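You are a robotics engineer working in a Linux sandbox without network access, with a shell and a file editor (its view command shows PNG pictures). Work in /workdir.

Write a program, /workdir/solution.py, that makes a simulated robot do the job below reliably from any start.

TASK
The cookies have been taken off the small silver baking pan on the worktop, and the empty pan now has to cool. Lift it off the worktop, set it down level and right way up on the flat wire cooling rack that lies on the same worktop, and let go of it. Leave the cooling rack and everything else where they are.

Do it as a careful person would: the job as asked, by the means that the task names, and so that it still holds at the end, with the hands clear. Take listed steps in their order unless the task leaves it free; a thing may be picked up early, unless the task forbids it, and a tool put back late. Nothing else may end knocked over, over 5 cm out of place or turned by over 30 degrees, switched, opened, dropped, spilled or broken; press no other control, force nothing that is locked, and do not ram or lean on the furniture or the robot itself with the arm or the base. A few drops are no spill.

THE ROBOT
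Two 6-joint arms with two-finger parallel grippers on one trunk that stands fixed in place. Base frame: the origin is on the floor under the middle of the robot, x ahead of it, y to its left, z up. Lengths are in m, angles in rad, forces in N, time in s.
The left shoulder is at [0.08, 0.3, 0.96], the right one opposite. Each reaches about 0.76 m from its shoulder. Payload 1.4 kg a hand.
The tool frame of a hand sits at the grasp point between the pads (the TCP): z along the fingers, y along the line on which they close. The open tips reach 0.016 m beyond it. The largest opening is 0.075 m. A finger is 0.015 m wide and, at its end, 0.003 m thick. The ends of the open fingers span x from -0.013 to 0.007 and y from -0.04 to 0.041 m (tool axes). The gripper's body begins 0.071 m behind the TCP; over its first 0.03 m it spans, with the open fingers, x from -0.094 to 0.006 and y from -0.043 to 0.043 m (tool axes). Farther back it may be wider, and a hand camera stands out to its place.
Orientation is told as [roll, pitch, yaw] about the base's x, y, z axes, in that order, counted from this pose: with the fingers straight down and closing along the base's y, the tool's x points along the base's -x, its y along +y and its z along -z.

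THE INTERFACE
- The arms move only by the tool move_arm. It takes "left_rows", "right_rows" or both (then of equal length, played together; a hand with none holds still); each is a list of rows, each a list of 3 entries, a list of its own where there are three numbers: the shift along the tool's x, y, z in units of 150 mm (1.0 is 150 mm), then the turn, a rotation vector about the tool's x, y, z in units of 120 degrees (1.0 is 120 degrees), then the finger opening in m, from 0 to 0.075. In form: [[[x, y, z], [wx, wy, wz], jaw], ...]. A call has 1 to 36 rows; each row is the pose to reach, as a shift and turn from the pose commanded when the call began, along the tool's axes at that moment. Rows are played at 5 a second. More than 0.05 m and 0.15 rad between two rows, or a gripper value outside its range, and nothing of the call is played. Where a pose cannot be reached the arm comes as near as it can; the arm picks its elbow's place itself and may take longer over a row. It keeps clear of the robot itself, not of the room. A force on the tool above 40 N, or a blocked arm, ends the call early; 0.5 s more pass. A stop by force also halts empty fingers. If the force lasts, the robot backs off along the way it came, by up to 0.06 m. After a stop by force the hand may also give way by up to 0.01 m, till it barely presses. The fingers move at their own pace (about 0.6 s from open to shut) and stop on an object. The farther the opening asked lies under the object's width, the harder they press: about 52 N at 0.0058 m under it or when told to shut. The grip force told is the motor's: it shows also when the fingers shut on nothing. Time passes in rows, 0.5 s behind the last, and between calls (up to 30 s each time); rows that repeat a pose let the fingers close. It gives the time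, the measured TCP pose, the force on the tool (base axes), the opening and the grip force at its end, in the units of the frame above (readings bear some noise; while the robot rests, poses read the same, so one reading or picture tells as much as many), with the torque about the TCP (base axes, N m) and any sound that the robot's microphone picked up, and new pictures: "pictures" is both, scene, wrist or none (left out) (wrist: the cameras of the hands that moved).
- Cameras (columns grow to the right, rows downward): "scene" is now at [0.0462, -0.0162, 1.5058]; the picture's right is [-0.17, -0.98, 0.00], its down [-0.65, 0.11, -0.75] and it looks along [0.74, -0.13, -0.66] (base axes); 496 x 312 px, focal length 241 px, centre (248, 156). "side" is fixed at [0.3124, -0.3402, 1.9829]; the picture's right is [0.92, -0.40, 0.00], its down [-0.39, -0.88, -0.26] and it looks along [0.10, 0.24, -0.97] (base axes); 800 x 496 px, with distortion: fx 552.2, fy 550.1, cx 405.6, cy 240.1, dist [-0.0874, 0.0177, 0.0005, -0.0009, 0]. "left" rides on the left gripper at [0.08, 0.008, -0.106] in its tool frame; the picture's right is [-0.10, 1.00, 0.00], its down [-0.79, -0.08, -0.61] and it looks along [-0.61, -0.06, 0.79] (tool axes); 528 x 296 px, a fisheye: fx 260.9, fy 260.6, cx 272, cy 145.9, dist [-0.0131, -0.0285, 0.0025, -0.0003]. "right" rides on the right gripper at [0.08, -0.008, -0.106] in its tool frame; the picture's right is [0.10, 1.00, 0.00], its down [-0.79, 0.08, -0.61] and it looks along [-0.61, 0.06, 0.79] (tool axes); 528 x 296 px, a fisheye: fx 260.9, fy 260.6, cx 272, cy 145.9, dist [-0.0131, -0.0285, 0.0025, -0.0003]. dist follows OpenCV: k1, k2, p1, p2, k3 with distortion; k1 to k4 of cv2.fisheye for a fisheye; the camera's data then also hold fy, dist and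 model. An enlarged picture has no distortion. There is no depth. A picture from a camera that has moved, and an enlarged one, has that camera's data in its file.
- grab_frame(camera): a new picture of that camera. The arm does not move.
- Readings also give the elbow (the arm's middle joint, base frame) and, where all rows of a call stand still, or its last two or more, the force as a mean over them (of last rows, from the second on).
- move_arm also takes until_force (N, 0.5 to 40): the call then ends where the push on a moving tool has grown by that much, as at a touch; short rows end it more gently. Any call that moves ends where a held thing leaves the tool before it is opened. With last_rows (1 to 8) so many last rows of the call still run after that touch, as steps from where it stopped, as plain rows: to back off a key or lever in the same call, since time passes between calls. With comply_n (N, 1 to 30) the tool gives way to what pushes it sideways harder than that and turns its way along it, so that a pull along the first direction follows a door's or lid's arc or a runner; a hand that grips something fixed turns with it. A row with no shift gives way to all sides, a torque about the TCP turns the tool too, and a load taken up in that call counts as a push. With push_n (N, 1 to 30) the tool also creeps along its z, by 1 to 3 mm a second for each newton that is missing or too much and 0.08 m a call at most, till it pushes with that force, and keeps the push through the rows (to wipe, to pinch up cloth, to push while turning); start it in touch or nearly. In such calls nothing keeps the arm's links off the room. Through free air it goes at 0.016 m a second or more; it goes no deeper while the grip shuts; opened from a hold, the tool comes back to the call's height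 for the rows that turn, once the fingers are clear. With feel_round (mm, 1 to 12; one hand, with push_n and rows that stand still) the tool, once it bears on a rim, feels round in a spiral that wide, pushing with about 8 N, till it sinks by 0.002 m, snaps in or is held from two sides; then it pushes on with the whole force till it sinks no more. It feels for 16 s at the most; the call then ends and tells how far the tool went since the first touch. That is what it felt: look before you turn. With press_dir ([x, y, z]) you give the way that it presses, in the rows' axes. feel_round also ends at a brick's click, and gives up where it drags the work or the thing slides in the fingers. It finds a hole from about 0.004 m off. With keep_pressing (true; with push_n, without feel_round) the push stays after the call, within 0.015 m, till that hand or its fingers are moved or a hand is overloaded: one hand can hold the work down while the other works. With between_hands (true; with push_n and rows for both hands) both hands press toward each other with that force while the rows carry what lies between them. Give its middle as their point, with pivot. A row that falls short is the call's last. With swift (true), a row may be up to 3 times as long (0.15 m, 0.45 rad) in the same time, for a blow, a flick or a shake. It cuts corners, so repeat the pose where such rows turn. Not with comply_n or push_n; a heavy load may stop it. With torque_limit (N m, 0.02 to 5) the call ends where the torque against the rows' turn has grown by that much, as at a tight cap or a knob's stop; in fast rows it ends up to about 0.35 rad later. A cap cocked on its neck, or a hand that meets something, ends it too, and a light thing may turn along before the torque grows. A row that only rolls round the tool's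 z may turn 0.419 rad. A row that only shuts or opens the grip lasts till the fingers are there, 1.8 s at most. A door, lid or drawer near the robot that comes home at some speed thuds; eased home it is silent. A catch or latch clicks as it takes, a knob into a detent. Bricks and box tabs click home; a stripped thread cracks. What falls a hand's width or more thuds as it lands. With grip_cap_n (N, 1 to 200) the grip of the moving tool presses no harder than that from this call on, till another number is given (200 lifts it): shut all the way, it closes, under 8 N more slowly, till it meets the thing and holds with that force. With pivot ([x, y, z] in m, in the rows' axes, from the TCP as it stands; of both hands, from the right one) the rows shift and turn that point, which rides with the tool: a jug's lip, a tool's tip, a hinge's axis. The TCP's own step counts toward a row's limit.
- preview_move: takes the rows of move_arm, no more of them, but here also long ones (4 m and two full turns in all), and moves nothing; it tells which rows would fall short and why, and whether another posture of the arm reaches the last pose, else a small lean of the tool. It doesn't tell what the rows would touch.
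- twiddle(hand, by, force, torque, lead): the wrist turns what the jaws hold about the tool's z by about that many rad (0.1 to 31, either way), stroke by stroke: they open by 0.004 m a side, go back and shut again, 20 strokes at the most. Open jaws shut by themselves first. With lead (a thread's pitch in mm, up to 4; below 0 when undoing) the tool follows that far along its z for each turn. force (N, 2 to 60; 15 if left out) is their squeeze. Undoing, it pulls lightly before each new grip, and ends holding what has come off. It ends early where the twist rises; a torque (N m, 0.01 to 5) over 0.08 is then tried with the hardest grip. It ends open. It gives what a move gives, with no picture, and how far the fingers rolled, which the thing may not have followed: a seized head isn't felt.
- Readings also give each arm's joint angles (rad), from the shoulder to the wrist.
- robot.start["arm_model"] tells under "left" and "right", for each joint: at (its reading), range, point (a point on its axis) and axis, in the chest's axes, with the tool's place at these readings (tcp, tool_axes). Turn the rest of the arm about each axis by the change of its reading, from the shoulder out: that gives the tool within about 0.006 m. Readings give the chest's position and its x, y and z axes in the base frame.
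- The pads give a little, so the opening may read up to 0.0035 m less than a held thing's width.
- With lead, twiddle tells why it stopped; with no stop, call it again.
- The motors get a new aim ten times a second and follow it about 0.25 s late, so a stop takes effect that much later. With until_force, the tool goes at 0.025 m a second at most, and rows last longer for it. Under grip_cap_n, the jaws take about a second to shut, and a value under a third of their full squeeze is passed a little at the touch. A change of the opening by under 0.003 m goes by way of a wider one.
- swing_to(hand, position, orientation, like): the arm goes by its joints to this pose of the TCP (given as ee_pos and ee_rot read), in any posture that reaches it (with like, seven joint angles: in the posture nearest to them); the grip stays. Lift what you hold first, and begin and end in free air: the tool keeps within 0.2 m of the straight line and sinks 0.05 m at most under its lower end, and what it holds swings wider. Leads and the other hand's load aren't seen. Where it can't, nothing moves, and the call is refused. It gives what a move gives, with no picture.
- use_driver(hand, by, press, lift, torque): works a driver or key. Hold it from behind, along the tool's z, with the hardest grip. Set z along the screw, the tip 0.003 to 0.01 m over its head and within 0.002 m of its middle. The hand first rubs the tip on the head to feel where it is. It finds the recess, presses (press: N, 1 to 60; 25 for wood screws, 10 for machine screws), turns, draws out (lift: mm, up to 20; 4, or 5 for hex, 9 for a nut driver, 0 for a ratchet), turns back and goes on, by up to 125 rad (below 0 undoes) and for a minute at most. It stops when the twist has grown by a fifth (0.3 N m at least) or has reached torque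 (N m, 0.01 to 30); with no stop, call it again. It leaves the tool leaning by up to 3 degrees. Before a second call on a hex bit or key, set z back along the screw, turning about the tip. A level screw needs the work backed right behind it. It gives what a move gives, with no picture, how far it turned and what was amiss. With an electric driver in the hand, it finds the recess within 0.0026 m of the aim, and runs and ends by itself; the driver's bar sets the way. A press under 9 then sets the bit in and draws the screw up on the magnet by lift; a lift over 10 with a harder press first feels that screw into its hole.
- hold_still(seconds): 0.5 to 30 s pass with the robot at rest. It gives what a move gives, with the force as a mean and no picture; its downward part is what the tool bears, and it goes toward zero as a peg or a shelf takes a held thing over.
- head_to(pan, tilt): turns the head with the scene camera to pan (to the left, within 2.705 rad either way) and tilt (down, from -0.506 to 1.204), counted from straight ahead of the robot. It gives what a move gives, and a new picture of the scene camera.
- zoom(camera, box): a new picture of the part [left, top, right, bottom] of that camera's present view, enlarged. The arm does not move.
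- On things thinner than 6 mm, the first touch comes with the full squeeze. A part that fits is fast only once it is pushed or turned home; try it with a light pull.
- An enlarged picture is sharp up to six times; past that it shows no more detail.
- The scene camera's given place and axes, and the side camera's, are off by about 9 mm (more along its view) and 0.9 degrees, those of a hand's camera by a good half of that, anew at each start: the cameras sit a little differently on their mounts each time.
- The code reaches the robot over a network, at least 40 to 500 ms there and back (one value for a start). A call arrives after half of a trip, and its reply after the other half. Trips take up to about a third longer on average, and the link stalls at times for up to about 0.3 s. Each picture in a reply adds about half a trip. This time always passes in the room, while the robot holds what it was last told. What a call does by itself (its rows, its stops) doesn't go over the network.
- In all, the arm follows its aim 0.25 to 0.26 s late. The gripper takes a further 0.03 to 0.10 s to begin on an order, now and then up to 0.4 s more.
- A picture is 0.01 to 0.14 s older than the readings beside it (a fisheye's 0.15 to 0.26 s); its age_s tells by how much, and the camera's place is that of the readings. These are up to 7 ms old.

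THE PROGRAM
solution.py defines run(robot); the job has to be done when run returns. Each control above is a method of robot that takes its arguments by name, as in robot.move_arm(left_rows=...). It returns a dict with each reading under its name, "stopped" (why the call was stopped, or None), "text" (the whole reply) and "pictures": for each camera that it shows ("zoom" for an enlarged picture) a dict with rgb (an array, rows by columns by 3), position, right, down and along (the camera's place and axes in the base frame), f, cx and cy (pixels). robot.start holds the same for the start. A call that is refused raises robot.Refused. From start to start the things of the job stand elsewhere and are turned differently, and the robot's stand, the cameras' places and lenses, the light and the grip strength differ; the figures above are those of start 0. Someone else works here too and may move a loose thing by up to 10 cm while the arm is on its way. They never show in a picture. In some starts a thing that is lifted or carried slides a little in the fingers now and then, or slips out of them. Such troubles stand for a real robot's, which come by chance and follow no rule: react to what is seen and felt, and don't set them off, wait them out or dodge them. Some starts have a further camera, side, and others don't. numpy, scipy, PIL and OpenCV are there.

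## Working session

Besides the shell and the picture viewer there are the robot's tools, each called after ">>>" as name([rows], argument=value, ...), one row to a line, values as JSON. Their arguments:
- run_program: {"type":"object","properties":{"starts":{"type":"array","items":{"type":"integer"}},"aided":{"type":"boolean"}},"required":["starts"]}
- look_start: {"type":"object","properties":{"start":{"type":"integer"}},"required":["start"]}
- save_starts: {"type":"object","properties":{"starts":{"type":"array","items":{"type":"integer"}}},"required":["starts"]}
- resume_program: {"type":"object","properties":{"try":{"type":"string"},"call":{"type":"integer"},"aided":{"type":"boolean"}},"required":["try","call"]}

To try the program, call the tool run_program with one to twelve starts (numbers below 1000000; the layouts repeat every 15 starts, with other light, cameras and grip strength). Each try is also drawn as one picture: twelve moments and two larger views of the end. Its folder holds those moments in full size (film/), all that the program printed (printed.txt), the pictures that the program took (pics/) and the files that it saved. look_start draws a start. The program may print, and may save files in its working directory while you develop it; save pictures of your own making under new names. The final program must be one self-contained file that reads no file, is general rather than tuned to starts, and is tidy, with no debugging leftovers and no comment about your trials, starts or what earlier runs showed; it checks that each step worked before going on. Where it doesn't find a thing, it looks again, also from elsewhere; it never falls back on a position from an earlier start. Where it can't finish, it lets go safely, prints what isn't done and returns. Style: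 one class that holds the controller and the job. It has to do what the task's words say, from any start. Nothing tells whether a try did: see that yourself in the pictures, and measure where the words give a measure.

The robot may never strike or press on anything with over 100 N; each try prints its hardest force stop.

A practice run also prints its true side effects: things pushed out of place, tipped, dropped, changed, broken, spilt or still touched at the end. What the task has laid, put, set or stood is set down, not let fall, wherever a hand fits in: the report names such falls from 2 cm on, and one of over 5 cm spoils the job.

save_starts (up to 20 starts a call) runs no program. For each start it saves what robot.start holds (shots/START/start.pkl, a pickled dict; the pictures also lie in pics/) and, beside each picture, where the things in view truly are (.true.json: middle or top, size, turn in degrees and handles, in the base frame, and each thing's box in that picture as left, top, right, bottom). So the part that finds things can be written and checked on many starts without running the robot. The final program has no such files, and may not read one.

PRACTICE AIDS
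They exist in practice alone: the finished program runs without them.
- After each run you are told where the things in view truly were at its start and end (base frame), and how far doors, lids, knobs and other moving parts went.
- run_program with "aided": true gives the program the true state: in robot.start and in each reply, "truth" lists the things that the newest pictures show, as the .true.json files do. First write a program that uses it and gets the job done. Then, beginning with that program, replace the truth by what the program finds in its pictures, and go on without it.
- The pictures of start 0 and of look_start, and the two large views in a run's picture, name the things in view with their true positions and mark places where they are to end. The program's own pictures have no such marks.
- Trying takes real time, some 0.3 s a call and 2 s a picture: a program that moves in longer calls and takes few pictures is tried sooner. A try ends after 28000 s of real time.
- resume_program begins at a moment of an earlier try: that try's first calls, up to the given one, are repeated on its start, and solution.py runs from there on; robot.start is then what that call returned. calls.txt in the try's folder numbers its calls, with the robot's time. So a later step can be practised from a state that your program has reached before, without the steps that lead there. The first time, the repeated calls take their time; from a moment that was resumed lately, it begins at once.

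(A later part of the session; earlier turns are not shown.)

>>> run_program(starts=[0,2,3,4,7], aided=true)

```text
start 0: the program ran to its end; ended at 152 s after 103 calls; force stops 0; side effects: none; picture: runs/012_start0/film.png
truly, at the start (base frame, m): small baking pan middle [0.521, -0.295, 0.922], turned 71.0 degrees; cooling rack top [0.59, 0.09, 0.928], turned 0.0 degrees; cooling rack middle [0.59, 0.09, 0.919], turned 0.0 degrees; dish cloth middle [0.602, 0.558, 0.911], its own corners [[0.433, 0.717, 0.911], [0.444, 0.412, 0.912], [0.752, 0.411, 0.911], [0.741, 0.715, 0.911]], 100% lying open; top supply cupboard drawer middle [0.663, 0.428, 0.787], slid to 0.0 (shut 0.0, open 0.475); mini oven timer dial middle [0.653, -0.622, 1.004], turned to -0.0 degrees (shut 0.0, open 270.0); right supply cupboard cupboard door middle [0.465, -0.475, 0.515], turned to 0.0 degrees (shut 0.0, open 94.0); mini oven temperature dial middle [0.653, -0.622, 1.102], turned to -0.0 degrees (shut 0.0, open 270.0)
truly, at the end (base frame, m): small baking pan middle [0.558, 0.097, 0.94], turned 175.0 degrees; cooling rack top [0.591, 0.09, 0.928], turned 0.0 degrees; dish cloth middle [0.602, 0.558, 0.911], its own corners [[0.433, 0.717, 0.911], [0.444, 0.412, 0.912], [0.752, 0.411, 0.911], [0.741, 0.715, 0.911]], 100% lying open; mini oven door middle [0.667, -0.401, 1.053], turned to -0.0 degrees (shut 0.0, open 88.0); mini oven timer dial middle [0.653, -0.622, 1.004], turned to -0.0 degrees (shut 0.0, open 270.0); mini oven temperature dial middle [0.653, -0.622, 1.102], turned to -0.0 degrees (shut 0.0, open 270.0)
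truly, parts that move: top supply cupboard drawer slides from 0 (shut) to 475 (open) mm: 0 at the start, 0 to 0 on the way, 0 at the end; mini oven timer dial turns from 0 (shut) to 270 (open) degrees: -0 at the start, -0 to -0 on the way, -0 at the end; right supply cupboard cupboard door turns from 0 (shut) to 94 (open) degrees: 0 at the start, 0 to 0 on the way, 0 at the end; mini oven temperature dial turns from 0 (shut) to 270 (open) degrees: -0 at the start, -0 to -0 on the way, -0 at the end; mini oven door turns from 0 (shut) to 88 (open) degrees: -0 at the start, -0 to -0 on the way, -0 at the end; left supply cupboard cupboard door turns from 0 (shut) to 94 (open) degrees: 0 at the start, 0 to 0 on the way, 0 at the end
Done: the pan lies level on the cooling rack and the hands are clear.

start 2: the program ran to its end; ended at 106 s after 57 calls; force stops 0; side effects: none; picture: runs/012_start2/film.png
truly, at the start (base frame, m): small baking pan middle [0.655, -0.119, 0.922], turned -166.0 degrees; cooling rack top [0.599, 0.165, 0.928], turned 1.0 degrees; cooling rack middle [0.599, 0.165, 0.919], turned 1.0 degrees; dish cloth middle [0.602, 0.508, 0.911], its own corners [[0.433, 0.667, 0.911], [0.444, 0.362, 0.912], [0.752, 0.361, 0.911], [0.741, 0.665, 0.911]], 100% lying open; top supply cupboard drawer middle [0.663, 0.378, 0.787], slid to 0.0 (shut 0.0, open 0.475); mini oven door middle [0.667, -0.451, 1.053], turned to -0.0 degrees (shut 0.0, open 88.0); second supply cupboard drawer middle [0.663, 0.378, 0.641], slid to 0.0 (shut 0.0, open 0.475); left supply cupboard cupboard door middle [0.465, -0.118, 0.515], turned to 0.0 degrees (shut 0.0, open 94.0)
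truly, at the end (base frame, m): small baking pan middle [0.605, 0.171, 0.94], turned -179.0 degrees; cooling rack top [0.599, 0.165, 0.928], turned 2.0 degrees; dish cloth middle [0.602, 0.508, 0.911], its own corners [[0.433, 0.667, 0.911], [0.444, 0.362, 0.912], [0.752, 0.361, 0.911], [0.741, 0.665, 0.911]], 100% lying open; mini oven door middle [0.667, -0.451, 1.053], turned to -0.0 degrees (shut 0.0, open 88.0)
truly, parts that move: top supply cupboard drawer slides from 0 (shut) to 475 (open) mm: 0 at the start, 0 to 0 on the way, 0 at the end; mini oven door turns from 0 (shut) to 88 (open) degrees: -0 at the start, -0 to -0 on the way, -0 at the end; second supply cupboard drawer slides from 0 (shut) to 475 (open) mm: 0 at the start, 0 to 0 on the way, 0 at the end; left supply cupboard cupboard door turns from 0 (shut) to 94 (open) degrees: 0 at the start, 0 to 0 on the way, 0 at the end
Done: the pan lies level on the cooling rack and the hands are clear.

start 3: the program ran to its end; ended at 172 s after 93 calls; force stops 0; side effects: none; picture: runs/012_start3/film.png
truly, at the start (base frame, m): small baking pan middle [0.543, -0.168, 0.922], turned 64.0 degrees; cooling rack top [0.59, 0.143, 0.928], turned 0.0 degrees; cooling rack middle [0.59, 0.143, 0.919], turned 0.0 degrees; mini oven door middle [0.667, -0.351, 1.053], turned to -0.0 degrees (shut 0.0, open 88.0); top supply cupboard drawer middle [0.663, 0.478, 0.787], slid to 0.0 (shut 0.0, open 0.475); right supply cupboard cupboard door middle [0.465, -0.425, 0.515], turned to 0.0 degrees (shut 0.0, open 94.0); dish cloth middle [0.602, 0.608, 0.911], its own corners [[0.433, 0.767, 0.911], [0.444, 0.462, 0.912], [0.752, 0.461, 0.911], [0.741, 0.765, 0.911]], 100%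 lying open
truly, at the end (base frame, m): small baking pan middle [0.598, 0.139, 0.94], turned 172.0 degrees; cooling rack top [0.59, 0.143, 0.928], turned 0.0 degrees; dish cloth middle [0.602, 0.608, 0.911], its own corners [[0.433, 0.767, 0.911], [0.444, 0.462, 0.912], [0.752, 0.461, 0.911], [0.741, 0.765, 0.911]], 100% lying open; mini oven timer dial middle [0.653, -0.572, 1.004], turned to -0.0 degrees (shut 0.0, open 270.0); mini oven temperature dial middle [0.653, -0.572, 1.102], turned to -0.0 degrees (shut 0.0, open 270.0); mini oven door middle [0.667, -0.351, 1.053], turned to -0.0 degrees (shut 0.0, open 88.0)
truly, parts that move: mini oven door turns from 0 (shut) to 88 (open) degrees: -0 at the start, -0 to -0 on the way, -0 at the end; top supply cupboard drawer slides from 0 (shut) to 475 (open) mm: 0 at the start, 0 to 0 on the way, 0 at the end; right supply cupboard cupboard door turns from 0 (shut) to 94 (open) degrees: 0 at the start, 0 to 0 on the way, 0 at the end; mini oven timer dial turns from 0 (shut) to 270 (open) degrees: -0 at the start, -0 to -0 on the way, -0 at the end; mini oven temperature dial turns from 0 (shut) to 270 (open) degrees: -0 at the start, -0 to -0 on the way, -0 at the end; left supply cupboard cupboard door turns from 0 (shut) to 94 (open) degrees: 0 at the start, 0 to 0 on the way, 0 at the end; second supply cupboard drawer slides from 0 (shut) to 475 (open) mm: 0 at the start, 0 to 0 on the way, 0 at the end
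Done: the pan lies level on the cooling rack and the hands are clear.

start 4: the program ran to its end; ended at 80 s after 48 calls; force stops 0; side effects: none; picture: runs/012_start4/film.png
truly, at the start (base frame, m): small baking pan middle [0.519, -0.227, 0.922], turned 81.0 degrees; cooling rack top [0.554, 0.163, 0.928], turned -108.0 degrees; cooling rack middle [0.554, 0.163, 0.919], turned -108.0 degrees; top supply cupboard drawer middle [0.663, 0.428, 0.787], slid to 0.0 (shut 0.0, open 0.475); dish cloth middle [0.602, 0.558, 0.911], its own corners [[0.433, 0.717, 0.911], [0.444, 0.412, 0.912], [0.752, 0.411, 0.911], [0.741, 0.715, 0.911]], 100% lying open; mini oven door middle [0.667, -0.401, 1.053], turned to -0.0 degrees (shut 0.0, open 88.0); right supply cupboard cupboard door middle [0.465, -0.475, 0.515], turned to 0.0 degrees (shut 0.0, open 94.0)
truly, at the end (base frame, m): small baking pan middle [0.543, 0.13, 0.94], turned 82.0 degrees; cooling rack top [0.554, 0.163, 0.928], turned -108.0 degrees; dish cloth middle [0.602, 0.558, 0.911], its own corners [[0.433, 0.717, 0.911], [0.444, 0.412, 0.912], [0.752, 0.411, 0.911], [0.741, 0.715, 0.911]], 100% lying open; cooling rack middle [0.554, 0.163, 0.919], turned -108.0 degrees; mini oven door middle [0.667, -0.401, 1.053], turned to -0.0 degrees (shut 0.0, open 88.0); mini oven timer dial middle [0.653, -0.622, 1.004], turned to -0.0 degrees (shut 0.0, open 270.0); mini oven temperature dial middle [0.653, -0.622, 1.102], turned to -0.0 degrees (shut 0.0, open 270.0)
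truly, parts that move: top supply cupboard drawer slides from 0 (shut) to 475 (open) mm: 0 at the start, 0 to 0 on the way, 0 at the end; mini oven door turns from 0 (shut) to 88 (open) degrees: -0 at the start, -0 to -0 on the way, -0 at the end; right supply cupboard cupboard door turns from 0 (shut) to 94 (open) degrees: 0 at the start, 0 to 0 on the way, 0 at the end; mini oven timer dial turns from 0 (shut) to 270 (open) degrees: -0 at the start, -0 to -0 on the way, -0 at the end; mini oven temperature dial turns from 0 (shut) to 270 (open) degrees: -0 at the start, -0 to -0 on the way, -0 at the end; left supply cupboard cupboard door turns from 0 (shut) to 94 (open) degrees: 0 at the start, 0 to 0 on the way, 0 at the end
Done: the pan lies level on the cooling rack and the hands are clear.

start 7: the program ran to its end; ended at 177 s after 108 calls; force stops 0; side effects: none; picture: runs/012_start7/film.png
truly, at the start (base frame, m): small baking pan middle [0.534, -0.229, 0.922], turned -91.0 degrees; cooling rack top [0.575, 0.061, 0.928], turned -2.0 degrees; dish cloth middle [0.602, 0.458, 0.911], its own corners [[0.433, 0.617, 0.911], [0.444, 0.312, 0.912], [0.752, 0.311, 0.911], [0.741, 0.615, 0.911]], 100% lying open; cooling rack middle [0.575, 0.061, 0.919], turned -2.0 degrees; top supply cupboard drawer middle [0.663, 0.328, 0.787], slid to 0.0 (shut 0.0, open 0.475); left supply cupboard cupboard door middle [0.465, -0.168, 0.515], turned to 0.0 degrees (shut 0.0, open 94.0); second supply cupboard drawer middle [0.663, 0.328, 0.641], slid to 0.0 (shut 0.0, open 0.475); mini oven door middle [0.667, -0.501, 1.053], turned to -0.0 degrees (shut 0.0, open 88.0)
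truly, at the end (base frame, m): small baking pan middle [0.542, 0.06, 0.94], turned -15.0 degrees; cooling rack top [0.575, 0.061, 0.928], turned -2.0 degrees; dish cloth middle [0.602, 0.458, 0.911], its own corners [[0.433, 0.617, 0.911], [0.444, 0.312, 0.912], [0.752, 0.311, 0.911], [0.741, 0.615, 0.911]], 100% lying open; mini oven door middle [0.667, -0.501, 1.053], turned to -0.0 degrees (shut 0.0, open 88.0)
truly, parts that move: top supply cupboard drawer slides from 0 (shut) to 475 (open) mm: 0 at the start, 0 to 0 on the way, 0 at the end; left supply cupboard cupboard door turns from 0 (shut) to 94 (open) degrees: 0 at the start, 0 to 0 on the way, 0 at the end; second supply cupboard drawer slides from 0 (shut) to 475 (open) mm: 0 at the start, 0 to 0 on the way, 0 at the end; mini oven door turns from 0 (shut) to 88 (open) degrees: -0 at the start, -0 to -0 on the way, -0 at the end
Starting afresh: the pan is not where it was.
Done: the pan lies level on the cooling rack and the hands are clear.
```

```bash
cd /workdir && python3 dev/brief.py 012
```

```text
runs/012_start0
   19 survey pan [ 524. -292.  927.] rel [ -67. -386.] 71 tilt 0.6 q 0.66 0.55 | 0.58 0.50 room -401
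   grip right long lean 0
   88 moved_rack [24.1 20.5] [-1.  1.] MOVED
   wrist q min 0.46 0.26 0.28 | held a 38..41 bk -7..-4 al 6 gf 52 looks 18 | carry foot 28..42 tilt<=2; last foot 26
   188 survey pan [599. 105. 945.] rel [10. 11.] 137 tilt 1.4 q 0.56 0.47 | 0.61 0.55 room -28
   grip right long lean 23
   266 bad fit 0.33 0.21 0.32 13 ['transfer', 'lift']
   288 moved_rack [7.1 6. ] [-5.  3.] MOVED
   wrist q min 0.38 0.22 0.28 | held a 37..41 bk -9..-4 al 6 gf 52 looks 12 | carry foot 34..49 tilt<=2; last foot 24
   348 survey pan [557. 102. 947.] rel [-33.   8.] 175 tilt 1.0 q 0.59 0.51 | 0.60 0.52 room 15
runs/012_start2
   19 survey pan [ 656. -109.  899.] rel [  45. -285.] 13 tilt 0.9 q 0.60 0.57 | 0.56 0.53 room -273
   grip right short lean 23
   100 moved_rack [26.5 21.8] [-5.  1.] MOVED
   132 bad fit 0.36 0.22 0.28 13 ['transfer', 'carry']
   wrist q min 0.37 0.23 0.13 | held a 38..43 bk -6..-3 al 8 gf 51 looks 14 | carry foot 34..47 tilt<=2; last foot 25
   183 survey pan [610. 181. 918.] rel [7. 6.] 0 tilt 1.2 q 0.53 0.47 | 0.51 0.42 room 26
runs/012_start3
   19 survey pan [ 534. -173.  914.] rel [ -46. -310.] 64 tilt 0.5 q 0.64 0.50 | 0.54 0.42 room -329
   grip right long lean 7
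   80 moved_rack [26.8 25.1] [-3.  5.] MOVED
   wrist q min 0.51 0.20 0.26 | held a 37..43 bk -5..2 al 5 gf 59 looks 17 | carry foot 30..45 tilt<=3; last foot 24
   180 survey pan [589. 143. 931.] rel [9. 5.] 137 tilt 0.8 q 0.57 0.49 | 0.56 0.52 room -22
   grip left short lean 7
   245 moved_rack [11.  10.6] [-5. -1.] 
   wrist q min 0.48 0.35 0.26 | held a 37..42 bk -5..-3 al 5 gf 59 looks 10 | carry foot 22..38 tilt<=3; last foot 29
   301 survey pan [591. 135. 932.] rel [11. -3.] 172 tilt 0.3 q 0.57 0.53 | 0.57 0.48 room 16
runs/012_start4
   19 survey pan [ 546. -222.  906.] rel [-381.  -91.] 10 tilt 0.8 q 0.63 0.50 | 0.53 0.44 room -320
   grip right long lean 23
   wrist q min 0.45 0.35 0.28 | held a 38..41 bk -8..-5 al 1 gf 54 looks 14 | carry foot 33..43 tilt<=1; last foot 18
   161 survey pan [569. 137. 923.] rel [-34.  -1.] 10 tilt 1.5 q 0.62 0.53 | 0.53 0.43 room 15
runs/012_start7
   19 survey pan [ 545. -238.  913.] rel [ -28. -291.] 91 tilt 0.6 q 0.63 0.53 | 0.55 0.49 room -291
   grip right long lean 0
   31 bad fit 0.31 0.08 0.34 17 ['transfer', 'approach']
   34 bad fit 0.36 0.30 0.18 19 ['transfer', 'approach']
   wrist q min 0.36 0.30 0.18
   57 survey pan [ 514. -310.  914.] rel [ -53. -365.] 91 tilt 0.1 q 0.61 0.51 | 0.53 0.46 room -364
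   grip right long lean 0
   118 moved_rack [24.  19.4] [1. 1.] MOVED
   wrist q min 0.51 0.27 0.27 | held a 36..38 bk -8..-2 al 4 gf 54 looks 16 | carry foot 32..39 tilt<=3; last foot 29
   209 survey pan [574.  50. 928.] rel [-14.  -3.] 136 tilt 1.3 q 0.57 0.40 | 0.57 0.51 room -21
   grip right long lean 7
   290 moved_rack [5.4 4.7] [-5.  5.] 
   310 moved_rack [5.3 4.4] [-7.  3.] 
   wrist q min 0.42 0.24 0.30 | held a 37..40 bk -5..6 al 7 gf 53 looks 11 | carry foot 47..51 tilt<=3; last foot 30
   349 survey pan [555.  53. 929.] rel [-31.  -1.] 168 tilt 0.6 q 0.58 0.47 | 0.56 0.51 room 11
```

```bash
cd /workdir; cat dev/main.py
```

```text
"""Lift the small baking pan off the worktop and set it down level on the cooling rack.

Poses are 4 x 4 matrices in the base frame. The pan's origin is the middle of its underside,
the rack's the middle of its top; x runs along the long side of each.
"""
import itertools

import cv2
import numpy as np
from scipy.ndimage import gaussian_filter1d
from scipy.spatial.transform import Rotation

UP = np.array([0.0, 0.0, 1.0])
HANDS = {"left": 1, "right": -1}

WORKTOP = 0.91
RACK_HALF, RACK_HEIGHT, WIRE_PITCH = np.array([0.20, 0.13]), 0.018, 0.0126
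RIM_HALF, RIM_CORNER, RIM_HEIGHT = np.array([0.1278, 0.0978]), 0.0278, 0.0228
FLOOR_HALF, FLOOR_CORNER, FLOOR_HEIGHT = np.array([0.113, 0.0825]), 0.012, 0.0015
WALL_SLOPE = np.radians(30)

# The pinched rim acts as a hinge: the fingers go in at one angle to the pan's upright, and
# the lifted pan sinks until its wall rests on the lower fingertip at a larger one.
GRIP_ANGLE, HANG_ANGLE, HANG_LIMIT = np.radians([37, 42, 58])
NOSE_UP = np.radians(1)
# Room between pan and rack on the way; it grows, as the arm's readings drift along the way.
CLEARANCE, END_CLEARANCE = 0.02, 0.027

# Edge of one shut finger as its camera sees it, and the hand's outermost points (tool frame).
FINGER = np.array([[4.8, 17.3, -32.4], [4.8, 10.6, -17.4], [4.8, 6.4, -2.4], [6.3, 2.5, 13.6],
                   [6.3, 0, 13.6], [-6.6, 0, 13.6], [-22.2, 0.4, -4.4], [-37.2, 0.5, -27.4]]) / 1000
HULL = np.array([[x, side * y, z] for side in (1, -1) for x, y, z in (
    (0, 0.04, 0.016), (-0.094, 0.043, -0.071), (0.006, 0.043, -0.071), (0.10, 0.025, -0.11),
    (-0.09, 0.04, -0.2), (0, 0.04, -0.2))])

CELL = 0.002  # of a top view
BIN = 0.0005  # of a brightness profile across an edge
# Weights of edge strength by bins inward: a round wire, a soft crease, a wire with no more outside it.
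WIRE = {-12: -0.1, -9: -0.1, -4: 0.3, -2: 0.133, 0: 0.133, 2: 0.133, 4: 0.3, 9: -0.1, 12: -0.1}
CREASE = {-14: -0.06, -10: -0.06, -3: 0.15, -1: 0.15, 1: 0.15, 3: 0.15, 10: -0.06, 14: -0.06}
LAST_WIRE = {**WIRE, -22: -0.15, -27: -0.15}


def frame(shift=(0, 0, 0), turn=(0, 0, 0)):
    """Pose(s) from shift(s) and rotation vector(s)."""
    shift, turn = np.broadcast_arrays(np.asarray(shift, float), np.asarray(turn, float))
    pose = np.zeros(shift.shape[:-1] + (4, 4))
    pose[..., :3, :3] = Rotation.from_rotvec(turn.reshape(-1, 3).copy()).as_matrix().reshape(turn.shape + (3,))
    pose[..., :3, 3] = shift
    pose[..., 3, 3] = 1
    return pose


def between(start, end):
    """Shift and rotation vector, in base axes, that lead from one pose to another."""
    turn = end[..., :3, :3] @ np.swapaxes(start[..., :3, :3], -1, -2)
    return end[..., :3, 3] - start[..., :3, 3], Rotation.from_matrix(turn).as_rotvec()


def apply(pose, points):
    return points @ np.swapaxes(pose[..., :3, :3], -1, -2) + pose[..., None, :3, 3]


def unit(vectors):
    return vectors / np.linalg.norm(vectors, axis=-1, keepdims=True)


def heading(pose):
    return np.arctan2(pose[1, 0], pose[0, 0])


def levelled(pose, height):
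    """The level pose with this one's place and heading, at a given height."""
    return frame((*pose[:2, 3], height), UP * heading(pose))


def tilt(pose):
    return np.arccos(min(1.0, pose[2, 2]))


class PanToRack:
    """Finds pan and rack with the head, and grips, carries and lands the pan by a hand's camera."""

    def __init__(self, robot):
        self.robot = robot
        self.now = robot.start
        self.scene = robot.start["pictures"]["scene"]
        self.random = np.random.default_rng(0)
        self.worktop = WORKTOP  # as the head sees it
        self.rim = self.outline(RIM_HALF, RIM_CORNER, RIM_HEIGHT)
        self.floor = self.outline(FLOOR_HALF, FLOOR_CORNER, FLOOR_HEIGHT)
        self.border = self.outline(RACK_HALF - 0.002, 0.018, -0.002)
        self.pan_model, self.rack_model = [(self.rim, WIRE), (self.floor, CREASE)], [(self.border, LAST_WIRE)]
        self.aim = {hand: self.tool(hand)[:3, :3] for hand in HANDS}
        self.mount = {hand: self.camera_offset(hand) for hand in HANDS}
        self.hand = None  # the hand at work
        self.wall = None  # the gripped point of the rim in the pan's frame, x outward
        self.twist = None  # the tool in the frame of the fingers' way in
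        self.pan = None  # the pan as last seen
        self.held = None  # the pan in the tool's frame while it is gripped
        self.slant = None  # how a truly level pan appears by the arm's readings

    # ---------------------------------------------------------------- the job

    def run(self):
        trouble = "the pan does not lie level and wholly on the rack"
        try:
            for attempts_left in range(7, -1, -1):
                for hand in HANDS:
                    self.park(hand)
                pan, rack = self.survey()
                spare = self.room_on_rack(pan, rack)
                if spare > (0.003 if attempts_left > 2 else -0.02):
                    print("Done: the pan lies level on the cooling rack and the hands are clear.")
                    return
                if attempts_left:
                    self.choose_grip(pan, rack)
                    try:
                        self.transfer(pan, rack)
                    except (RuntimeError, self.robot.Refused) as error:
                        print(f"Starting afresh: {error}.")
                    finally:
                        self.let_go()
        except (RuntimeError, self.robot.Refused) as error:
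            trouble = error
        print(f"Not done: the pan has not been set down on the cooling rack as asked ({trouble}).")

    def transfer(self, pan, rack):
        """Grip the pan and bring it to just above its place on the rack."""
        self.approach(pan)
        self.pinch()
        # The arm's readings are a little off. The pan at rest shows by how much.
        own_tilt, read_tilt = (np.linalg.inv(levelled(pose, pose[2, 3])) @ pose for pose in (pan, self.pan))
        self.slant = np.linalg.inv(own_tilt) @ read_tilt if tilt(pan) > 0.035 else read_tilt
        offset = self.pan[:3, 3] - pan[:3, 3]
        offset[:2] *= min(1, 0.035 / np.linalg.norm(offset[:2]))
        to_arm = frame(offset)
        top = rack[2, 3] + offset[2]
        self.lift(top + CLEARANCE)
        for leg in range(4):
            moved = self.moved_rack(np.linalg.inv(to_arm) @ self.pan, rack)
            if moved is not None:
                rack = moved
            elif leg:
                break
            end = self.carry(to_arm @ rack)
        self.bear(levelled(end, top + 0.012) @ self.slant, 2, 0.005)

    def room_on_rack(self, pan, rack):
        """How far the rim stays inside the rack's edge; minus infinity unless the pan is level."""
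        if tilt(pan) > np.radians(3.5):
            return -np.inf
        rim = apply(np.linalg.inv(rack) @ pan, self.rim[0].reshape(-1, 3))
        return (RACK_HALF - np.abs(rim[:, :2])).min()

    def resting_height(self, pan, rack):
        """How high above the worktop the pan's middle lies: on it, on the rack or aslant on both."""
        base = apply(pan, self.floor[0].reshape(-1, 3))
        over_rack = (np.abs(apply(np.linalg.inv(rack), base)[:, :2]) < RACK_HALF - 0.005).all(1)
        if tilt(pan) < np.radians(2.5):
            return RACK_HEIGHT * (over_rack.mean() > 0.4)
        return (over_rack * RACK_HEIGHT - (base[:, 2] - base[:, 2].mean())).max()

    # ---------------------------------------------------------------- handling the pan

    def grip_pose(self, angle=GRIP_ANGLE, back=0.0):
        """The tool in the pan's frame, astride the rim or drawn back from it."""
        return self.wall @ frame(turn=(0, angle, 0)) @ frame(UP * back) @ self.twist

    def fingers(self):
        """The fingers' angle to the pan, and how far they are outside, along and back from the rim."""
        way = np.linalg.inv(self.pan @ self.wall) @ self.tool(self.hand) @ np.linalg.inv(self.twist)
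        return (np.arctan2(way[0, 2], way[2, 2]), *(way[:3, 3] @ way[:3, :3]))

    def approach(self, pan):
        """Close in on the rim, looking for it anew after every step."""
        self.pan = pan
        self.travel(self.hand, frame(UP * 0.02) @ pan @ self.grip_pose(back=0.09), 0.075, "wrist")
        self.sight(pan, 0.018, 0.05)
        for back, jaw, slack in ((0.07, 0.075, 0.012), (0.045, 0.05, 0.007), (0.028, 0.03, 0.003)):
            for _ in range(5):
                self.glide(self.pan @ self.grip_pose(back=back), jaw, 0.015)
                self.sight(self.pan, 0.008, 0.025)
                _, outside, along, _ = self.fingers()
                if abs(outside) < slack and abs(along) < 2 * slack:
                    break
        if abs(outside) > 0.008 or abs(along) > 0.015:
            raise RuntimeError("the hand does not line up with the rim")

    def pinch(self):
        """Slide the fingers down both sides of the wall as far as they go, and shut them."""
        hand, stalls = self.hand, 0
        for _ in range(12):
            back = self.fingers()[3]
            if back < -0.004 or stalls == 2:
                break
            before = self.tool(hand)
            step = 0.008 if back > 0.01 else 0.004
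            self.glide(self.pan @ self.grip_pose(back=back - step), 0.022 if back > 0.008 else 0.016, 0.004)
            self.sight(self.pan, 0.004, 0.015)
            stalls += between(before, self.tool(hand))[0] @ before[:3, 2] < 0.3 * step
        if self.fingers()[3] > 0.008:
            raise RuntimeError("the fingers do not get down the pan's wall")
        self.drive(hand, np.array([self.tool(hand)] * 4), 0.0, "wrist")
        if not self.gripping():
            raise RuntimeError("the fingers shut without the rim between them")
        self.held = np.linalg.inv(self.tool(hand)) @ self.pan
        self.sight(self.pan, 0.004, 0.02)

    def gripping(self):
        return 0.003 < self.now[self.hand + "_finger_gap"] < 0.014

    def hinge(self, angle):
        """A turn of the pan about the gripped rim that raises its free side."""
        return self.wall @ frame(turn=(0, angle, 0)) @ np.linalg.inv(self.wall)

    def carried(self, level):
        """A level pose of the pan as the hand is to bear it: with its free side a little up."""
        return level @ self.slant @ self.hinge(NOSE_UP)

    def lift(self, height):
        """Raise the pan straight up, turning the hand as the pan settles in the fingers."""
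        start = self.pan
        self.bear(self.carried(levelled(start, start[2, 3] + 0.02)) @ self.hinge(0.03), 1)
        if not self.bear(self.carried(levelled(start, height)), 8):
            raise RuntimeError("the pan does not come up level")

    def carry(self, rack):
        """Take the pan over the rack in short steps, each from a checked height; gives the end pose."""
        start = levelled(self.pan, rack[2, 3] + CLEARANCE)
        _, end = self.choose_place(start, rack, self.slant @ np.linalg.inv(self.held))
        path = self.route(start, end, 100)
        travelled = np.linalg.norm(np.diff(apply(path, self.rim[0][:, 0]), axis=0), axis=2).max(1).cumsum()
        # The first step is short, as the arm settles when its joints begin to turn.
        first = min(0.015, travelled[-1])
        for mark in np.linspace(first, travelled[-1], int(np.ceil((travelled[-1] - first) / 0.05)) + 1):
            goal = self.carried(path[np.searchsorted(travelled, mark - 1e-9) + 1])
            if not self.bear(goal, 4):
                raise RuntimeError("the pan cannot be kept level and clear of the rack")
        return end

    def bear(self, goal, tries, slack=0.025):
        """Steer the held pan to a pose; tells whether it has got there, high and level enough."""
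        for _ in range(tries):
            self.glide(goal @ np.linalg.inv(self.held), 0.0, 0.012)
            self.check_hold()
            error = np.linalg.inv(goal) @ self.pan
            sag, miss = -apply(error, self.floor[0][:, 0])[:, 2].min(), np.hypot(*error[:2, 3])
            if sag < 0.007 and tilt(error) < 0.07 and miss < slack:
                return True
        return sag < 0.011 and miss < 0.04

    def check_hold(self):
        if not self.gripping():
            raise RuntimeError("the pan has slipped out of the fingers")
        self.sight(self.tool(self.hand) @ self.held, 0.004, 0.04)
        angle, _, along, back = self.fingers()
        if angle > HANG_LIMIT or back > 0.009 or abs(along) > 0.025:
            raise RuntimeError("the pan is sliding in the fingers")

    def set_down(self):
        """Lower the pan in short steps until the hand no longer follows, because the pan rests."""
        stalls = 0
        for step in range(20):
            before = self.tool(self.hand)[2, 3]
            self.nudge(-0.005 * UP, -0.012 * (step < 3) * (self.pan @ self.wall)[:3, 1], 0.0)
            stalls = stalls + 1 if before - self.tool(self.hand)[2, 3] < 0.0015 else 0
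            if not self.gripping() or self.now["stopped"] or (stalls >= 2 and step >= 3):
                return

    def let_go(self):
        """Set down what is held, open the fingers and draw them back out of the pan."""
        hand = self.hand
        if self.held is not None and self.gripping():
            self.set_down()
        self.held = None
        if self.now[hand + "_finger_gap"] < 0.015:
            self.drive(hand, np.array([self.tool(hand)] * 3), 0.018, strict=False)
        start = self.tool(hand)
        way_out = (start @ np.linalg.inv(self.twist))[:3, 2]
        for distance, jaw in ((0.02, 0.02), (0.045, 0.03), (0.09, 0.05)):
            self.nudge(start[:3, 3] + way_out * distance - self.tool(hand)[:3, 3], np.zeros(3), jaw)

    # ---------------------------------------------------------------- planning

    def choose_grip(self, pan, rack):
        """Pick the hand, the wall and the tool's lean that reach both the pan and the rack best."""
        start = levelled(pan, rack[2, 3] + CLEARANCE)
        options = []
        for hand, side, flip, lean in itertools.product(HANDS, range(4), (1, -1), (-0.12, 0, 0.13, 0.26, 0.4)):
            self.hand = hand
            self.wall = frame(turn=UP * side * np.pi / 2) @ frame((RIM_HALF[side % 2], 0, RIM_HEIGHT))
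            self.twist = frame(turn=UP * flip * np.pi / 2) @ frame(turn=(0, np.pi - lean, 0))
            tools = np.array([pan @ self.grip_pose(), frame(UP * 0.02) @ pan @ self.grip_pose(back=0.09)])
            ease = self.solve(hand, tools)[1].min() + 0.05
            if ease > 0.06:
                worth, _ = self.choose_place(start, rack, self.grip_pose(HANG_ANGLE), ease)
                worth -= 0.12 * abs(lean) + (0.04 if side % 2 == 0 else 0) + self.intrusion(tools, pan, rack).max()
                options.append((worth, hand, self.wall, self.twist))
        if not options:
            raise RuntimeError("no hand reaches the pan")
        _, self.hand, self.wall, self.twist = max(options, key=lambda option: option[0])

    def choose_place(self, start, rack, grip, ease=np.inf):
< truncated lines 306-488 >
...t(self.nearer(view, rough, 0.24), pan), self.rack_model, rough, 0.01, 0.015)
        return rack if good else rough

    def nearer(self, view, thing, half):
        return view if view[0].get("model") == "fisheye" else self.close_up(thing[:3, 3], half)

    def along_sight(self, thing, height):
        """A pose moved along the head's line of sight to a known height, which a picture tells poorly."""
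        ray = thing[:3, 3] - self.scene["position"]
        return frame(ray * (height - thing[2, 3]) / ray[2]) @ thing

    def moved_rack(self, pan, rack):
        """The rack's new pose if the head clearly sees it elsewhere, past the arm and the held pan."""
        view = self.without(self.close_up(rack[:3, 3], 0.3), pan)
        self.hide(view, apply(self.tool(self.hand), HULL))
        joints = self.forward(self.hand, self.angles(self.hand)[None])[1][0]
        cube = 0.04 * np.array(list(itertools.product((1, -1), repeat=3)))
        for first, second in zip(joints[1:], joints[2:]):
            self.hide(view, np.vstack([first + cube, second + cube]))
        score, seen = self.scan(view, rack[2, 3], self.rate_rack)
        before, _ = self.scan(view, rack[2, 3], self.rate_rack, heading(rack))
        return seen if score > max(0.015, before + 0.01) else None

    def sight(self, guess, shift_doubt, turn_doubt):
        """Measure the pan near a guess with the working hand's camera, taking a second picture if need be."""
        for again in (False, True):
            if again:
                self.drive(self.hand, self.tool(self.hand)[None], self.jaw_now(), "wrist")
                shift_doubt, turn_doubt = max(shift_doubt, 0.015), max(turn_doubt, 0.07)
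            pan, good = self.fit(self.hand_view(self.hand), self.pan_model, guess, shift_doubt, turn_doubt, self.wall[:3, 3])
            if good:
                self.pan = pan
                if self.held is not None:
                    self.held = np.linalg.inv(self.tool(self.hand)) @ pan
                return
        raise RuntimeError("the pan is not where it was")

    def jaw_now(self):
        return 0.0 if self.held is not None else float(np.clip(self.now[self.hand + "_finger_gap"], 0, 0.075))

    def hand_view(self, hand):
        """The newest picture of a hand's camera, from its true place and with the gripper blanked out."""
        tool, picture = self.tool(hand), self.now["pictures"][hand]
        picture = dict(picture, position=picture["position"] + tool[:3, :3] @ self.mount[hand])
        image = self.brightness(picture)
        height, width = image.shape
        blank = np.zeros(image.shape, np.uint8)
        finger = np.vstack([[[0.005, 0.031, -0.058], [0.005, 0.027, -0.05]], FINGER, [[-0.07, 0, -0.07]]])
        for side in (1, -1):
            edge = self.project(picture, apply(tool, (finger + (0, self.now[hand + "_finger_gap"] / 2, 0)) * (1, side, 1)))
            cv2.fillPoly(blank, [np.vstack([edge, (edge[-1, 0], height), (edge[0, 0], height)]).astype(np.int32)], 1)
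        row, column = np.indices(image.shape)
        palm = self.project(picture, apply(tool, np.array([[0.005, 0, -0.06]])))[0, 1]
        blank[(row > palm) & (np.abs(column - width / 2) < 0.285 * width)] = 1
        blank[np.hypot(column - picture["cx"], row - picture["cy"]) > picture["f"]] = 1
        image[cv2.dilate(blank, np.ones((7, 7), np.uint8)) > 0] = np.nan
        return picture, image

    def camera_offset(self, hand):
        """How far a hand's camera sits from its stated place (tool axes), from the fingers in its picture."""
        tool, picture = self.tool(hand), self.now["pictures"][hand]
        image = cv2.GaussianBlur(self.brightness(picture), (0, 0), 1.0)
        slopes = cv2.Sobel(image, cv2.CV_32F, 1, 0) / 8, cv2.Sobel(image, cv2.CV_32F, 0, 1) / 8
        corners = FINGER + (0, self.now[hand + "_finger_gap"] / 2, 0)
        points, ways = [], []
        for side, index in itertools.product((1, -1), range(len(corners) - 1)):
            first, second = corners[index:index + 2] * (1, side, 1)
            count = 8 if np.linalg.norm(second - first) > 0.014 else 4
            points += [first + (second - first) * (k + 0.5) / count for k in range(count)]
            ways += [side * unit(second - first)] * count
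        points, ways = np.array(points), np.array(ways)
        way = unit(self.project(picture, apply(tool, points + 1e-4 * ways)) - self.project(picture, apply(tool, points)))
        offset = np.zeros(3)
        for reach, step in ((12, 0.0015), (5, 0.0003)):
            offsets = offset + step * (np.indices((2 * reach + 1,) * 3).reshape(3, -1).T - reach)
            pixels = self.project(picture, apply(tool, points - offsets[:, None]))
            across = np.nan_to_num(self.sample(slopes[1], pixels) * way[:, 0] - self.sample(slopes[0], pixels) * way[:, 1])
            scores = (across / (np.abs(across) + 0.06)).mean(1)
            offset = offsets[scores.argmax()]
        return offset if scores.max() > 0.4 else np.zeros(3)

    # ---------------------------------------------------------------- pictures

    @staticmethod
    def brightness(picture):
        return np.log(picture["rgb"].astype(np.float32).mean(2) + 20)

    @staticmethod
    def project(picture, points):
        rays = points - picture["position"]
        x, y, z = (rays @ np.asarray(picture[axis]) for axis in ("right", "down", "along"))
        if picture.get("model") == "fisheye":
            radius = np.hypot(x, y) + 1e-12
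            angle = np.arctan2(radius, z)
            scale = angle * np.polyval([*picture["dist"][3::-1], 1], angle ** 2) / radius
        else:
            scale = 1 / np.maximum(z, 0.02)
        return np.stack([picture["f"] * scale * x + picture["cx"],
                         picture.get("fy", picture["f"]) * scale * y + picture["cy"]], axis=-1)

    @staticmethod
    def sample(image, pixels):
        grid = (pixels.reshape(len(pixels), -1, 2) - 0.5).astype(np.float32)
        return cv2.remap(image, grid, None, cv2.INTER_LINEAR, borderValue=np.nan).reshape(pixels.shape[:-1])

    def hide(self, view, points):
        cv2.fillConvexPoly(view[1], cv2.convexHull(self.project(view[0], points).astype(np.int32)), np.nan)

    def without(self, view, pan):
        if pan is not None:
            self.hide(view, apply(pan, np.vstack([self.rim[0][:, 0], self.floor[0][:, 0]]) * (1.06, 1.08, 1)))
        return view

    def scan(self, view, height, rate, only_yaw=None):
        """The best rated place and heading in a top view at this height; with a heading, that at its middle."""
        picture, image, place = view
        size = 400
        middle = (size - 1) / 2
        rows, columns = (np.indices((size, size)) - middle) * CELL
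        top = self.sample(image, self.project(picture, np.stack([columns + place[0], rows + place[1], 0 * rows + height], -1)))
        best = -np.inf, None
        for yaw in np.radians(np.arange(0, 180, 2)) if only_yaw is None else [only_yaw]:
            turn = cv2.getRotationMatrix2D((middle, middle), np.degrees(yaw), 1)
            scores = np.nan_to_num(rate(cv2.warpAffine(top, turn, (size, size), borderValue=np.nan)), nan=-1)
            if only_yaw is not None:
                scores[np.hypot(rows, columns) > 0.012] = -1
            at = np.unravel_index(scores.argmax(), scores.shape)
            if scores[at] > best[0]:
                best = scores[at], frame((*place[:2], height), UP * yaw) @ frame((columns[at], rows[at], 0))
        return best

    @staticmethod
    def lines(top, order, level):
        """Strength, from 0 to 1, of edges (order 1) or thin lines (order 2) across x and across y."""
        run = np.ones((9, 1), np.float32) / 9
        across_x = np.abs(cv2.filter2D(cv2.Sobel(top, cv2.CV_32F, order, 0, ksize=1), -1, run))
        across_y = np.abs(cv2.filter2D(cv2.Sobel(top, cv2.CV_32F, 0, order, ksize=1), -1, run.T))
        return across_x / (across_x + level), across_y / (across_y + level)

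    @staticmethod
    def box_mean(values, length, width, least=None):
        """Mean over a box: of its seen cells if these make up the least share, else with unseen ones as 0."""
        box = int(length / CELL / 2) * 2 + 1, int(width / CELL / 2) * 2 + 1
        seen = np.isfinite(values)
        mean = cv2.blur(np.where(seen, values, 0).astype(np.float32), box, borderType=cv2.BORDER_CONSTANT)
        if least is None:
            return mean
        share = cv2.blur(seen.astype(np.float32), box, borderType=cv2.BORDER_CONSTANT)
        return np.where(share > least, mean / np.maximum(share, least), np.nan)

    def rate_pan(self, top):
        """A pan is four straight edges round a plain floor."""
        across_x, across_y = self.lines(top, 1, 0.1)
        ends, flanks = self.box_mean(across_x, 0.006, 0.14, 0.5), self.box_mean(across_y, 0.2, 0.006, 0.5)
        along, across = np.rint(RIM_HALF / CELL).astype(int)
        sides = np.array([np.roll(ends, along, 1), np.roll(ends, -along, 1),
                          np.roll(flanks, across, 0), np.roll(flanks, -across, 0)])
        return (sides.mean(0) + sides.min(0)) / 2 - 1.5 * self.box_mean(np.maximum(across_x, across_y), 0.19, 0.13, 0.5)

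    def rate_rack(self, top):
        """A rack is a rectangle filled with thin lines, most of them crosswise."""
        across_x, across_y = self.lines(top, 2, 0.04)
        wires = 0.7 * self.box_mean(across_x, WIRE_PITCH, CELL, 0.7) + 0.3 * self.box_mean(across_y, CELL, WIRE_PITCH, 0.7)
        return self.box_mean(wires - 0.3, *(2 * RACK_HALF))

    @staticmethod
    def outline(half, radius, height):
        """A rounded rectangle in short pieces of 8 points: points, outward normals, each piece's side."""
        points, normals, sides = [], [], []
        for side in range(4):
            out, along = np.roll(half, side)
            pieces = round(2 * (along - radius) / 0.025)
            run = ((np.arange(8 * pieces) + 0.5) / (4 * pieces) - 1) * (along - radius)
            edge = np.stack([0 * run + out, run, 0 * run + height], 1)
            normal = np.tile([1.0, 0, 0], (len(run), 1))
            sides += [side] * pieces
            if radius > 0.015:
                arc = frame(turn=np.outer((np.arange(16) + 0.5) * np.pi / 32, UP))[:, :3, 0]
                edge = np.vstack([edge, (out - radius, along - radius, height) + radius * arc])
                normal = np.vstack([normal, arc])
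                sides += [side, (side + 1) % 4]
            turn = frame(turn=UP * side * np.pi / 2)
            points.append(apply(turn, edge))
            normals.append(apply(turn, normal))
        return np.vstack(points).reshape(-1, 8, 3), np.vstack(normals).reshape(-1, 8, 3), np.array(sides)

    def evidence(self, view, model, pose, span):
        """For each piece of a model: how well it shows at each sideways offset, its place, and that way."""
        picture, image = view[:2]
        pad = 28
        offsets = np.arange(-round(span / BIN) - pad, round(span / BIN) + pad + 1) * BIN
        tables, places, ways = [], [], []
        for curve, weights in model:
            points, normals = apply(pose, curve[0]), curve[1] @ pose[:3, :3].T
            rays = points - picture["position"]
            way = unit(np.cross(np.cross(pose[:3, 2], normals), rays))
            slope = np.gradient(self.sample(image, self.project(
                picture, points[:, :, None] + way[:, :, None] * offsets[:, None])), axis=2)
            slope[rays @ picture["along"] < 0.02] = np.nan
            seen = np.isfinite(slope)
            slope = np.where(seen, slope, 0).sum(1) / np.maximum(seen.sum(1), 1)
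            pixel = np.linalg.norm(rays, axis=2).mean(1) / picture["f"] / BIN
            edge = np.abs([gaussian_filter1d(row, max(0.6, size / 2)) * max(size, 1.5) for row, size in zip(slope, pixel)])
            edge = np.where(seen.mean(1) > 0.55, edge / (edge + 0.035), np.nan)
            if weights is CREASE:  # it shows only where the wall above it faces the camera
                wall = pose[:3, 2] * np.sin(WALL_SLOPE) - normals.mean(1) * np.cos(WALL_SLOPE)
                edge[(wall * unit(rays.mean(1))).sum(1) > -0.2] = np.nan
            tables.append(sum(weight * np.roll(edge, -k, 1) for k, weight in weights.items())[:, pad:-pad])
            places.append(points.mean(1))
            ways.append(unit(way.mean(1)))
        return np.vstack(tables), np.vstack(places), np.vstack(ways)

    def fit(self, view, model, guess, shift_doubt, turn_doubt, pivot=np.zeros(3)):
        """Fit a model to a picture near a guess; also tells whether it truly shows there."""
        doubt = np.repeat([shift_doubt, turn_doubt], 3)
        pivot = apply(guess, pivot[None])[0]
        pose, change = guess, np.zeros(6)
        for span in (min(0.04, 1.5 * shift_doubt + 0.3 * turn_doubt), 0.01, 0.005):
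            table, places, ways = self.evidence(view, model, pose, span)
            shown = np.isfinite(table).any(1)
            if shown.sum() < 6:
                return guess, False
            effect = np.hstack([ways, np.cross(places - pivot - change[:3], ways)])[shown] * doubt / BIN
            change = change + doubt * self.search(np.nan_to_num(table[shown], nan=0.08), effect, change / doubt)
            pose = frame(pivot + change[:3], change[3:]) @ frame(-pivot) @ guess
        return pose, self.judge(self.evidence(view, model, pose, 0)[0][:, 0], model[0][0][2])

    @staticmethod
    def judge(scores, sides):
        """Whether the outermost curve shows well as a whole and on each side that is in view."""
        scores = scores[:len(sides)]
        shown = np.isfinite(scores)
        each = [scores[shown & (sides == side)].mean() for side in range(4) if (shown & (sides == side)).sum() >= 3]
        return len(each) >= 2 and scores[shown].mean() > 0.36 and min(each) > 0.2

    def search(self, table, effect, prior):
        """The small motion, in units of its doubt, that puts most pieces on their edges (narrowing random search)."""
        middle, pieces = table.shape[1] // 2, np.arange(len(table))
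        stiffness = 6 * effect.T @ effect / len(effect)

        def scatter(count, size):
            return self.random.multivariate_normal(np.zeros(6), np.linalg.inv(stiffness / size ** 2 + np.eye(6)), count)

        def ranked(motions, scores):
            bins = np.clip(np.rint(motions @ effect.T + middle).astype(int), 0, 2 * middle)
            return motions[np.argsort(0.25 * ((motions + prior) ** 2).sum(1) - scores[pieces, bins].sum(1))]

        motions, size = scatter(6000, 0.6 * middle), 0.25 * middle
        while size > 0.6:
            blurred = gaussian_filter1d(table, size / 2, axis=1)
            blurred[:, [0, -1]] = 0
            motions = ranked(motions, blurred)[:300]
            motions = np.vstack([motions, np.repeat(motions, 19, 0) + scatter(300 * 19, size)])
            size *= 0.7
        return ranked(motions, table)[0]


def run(robot):
    PanToRack(robot).run()
```

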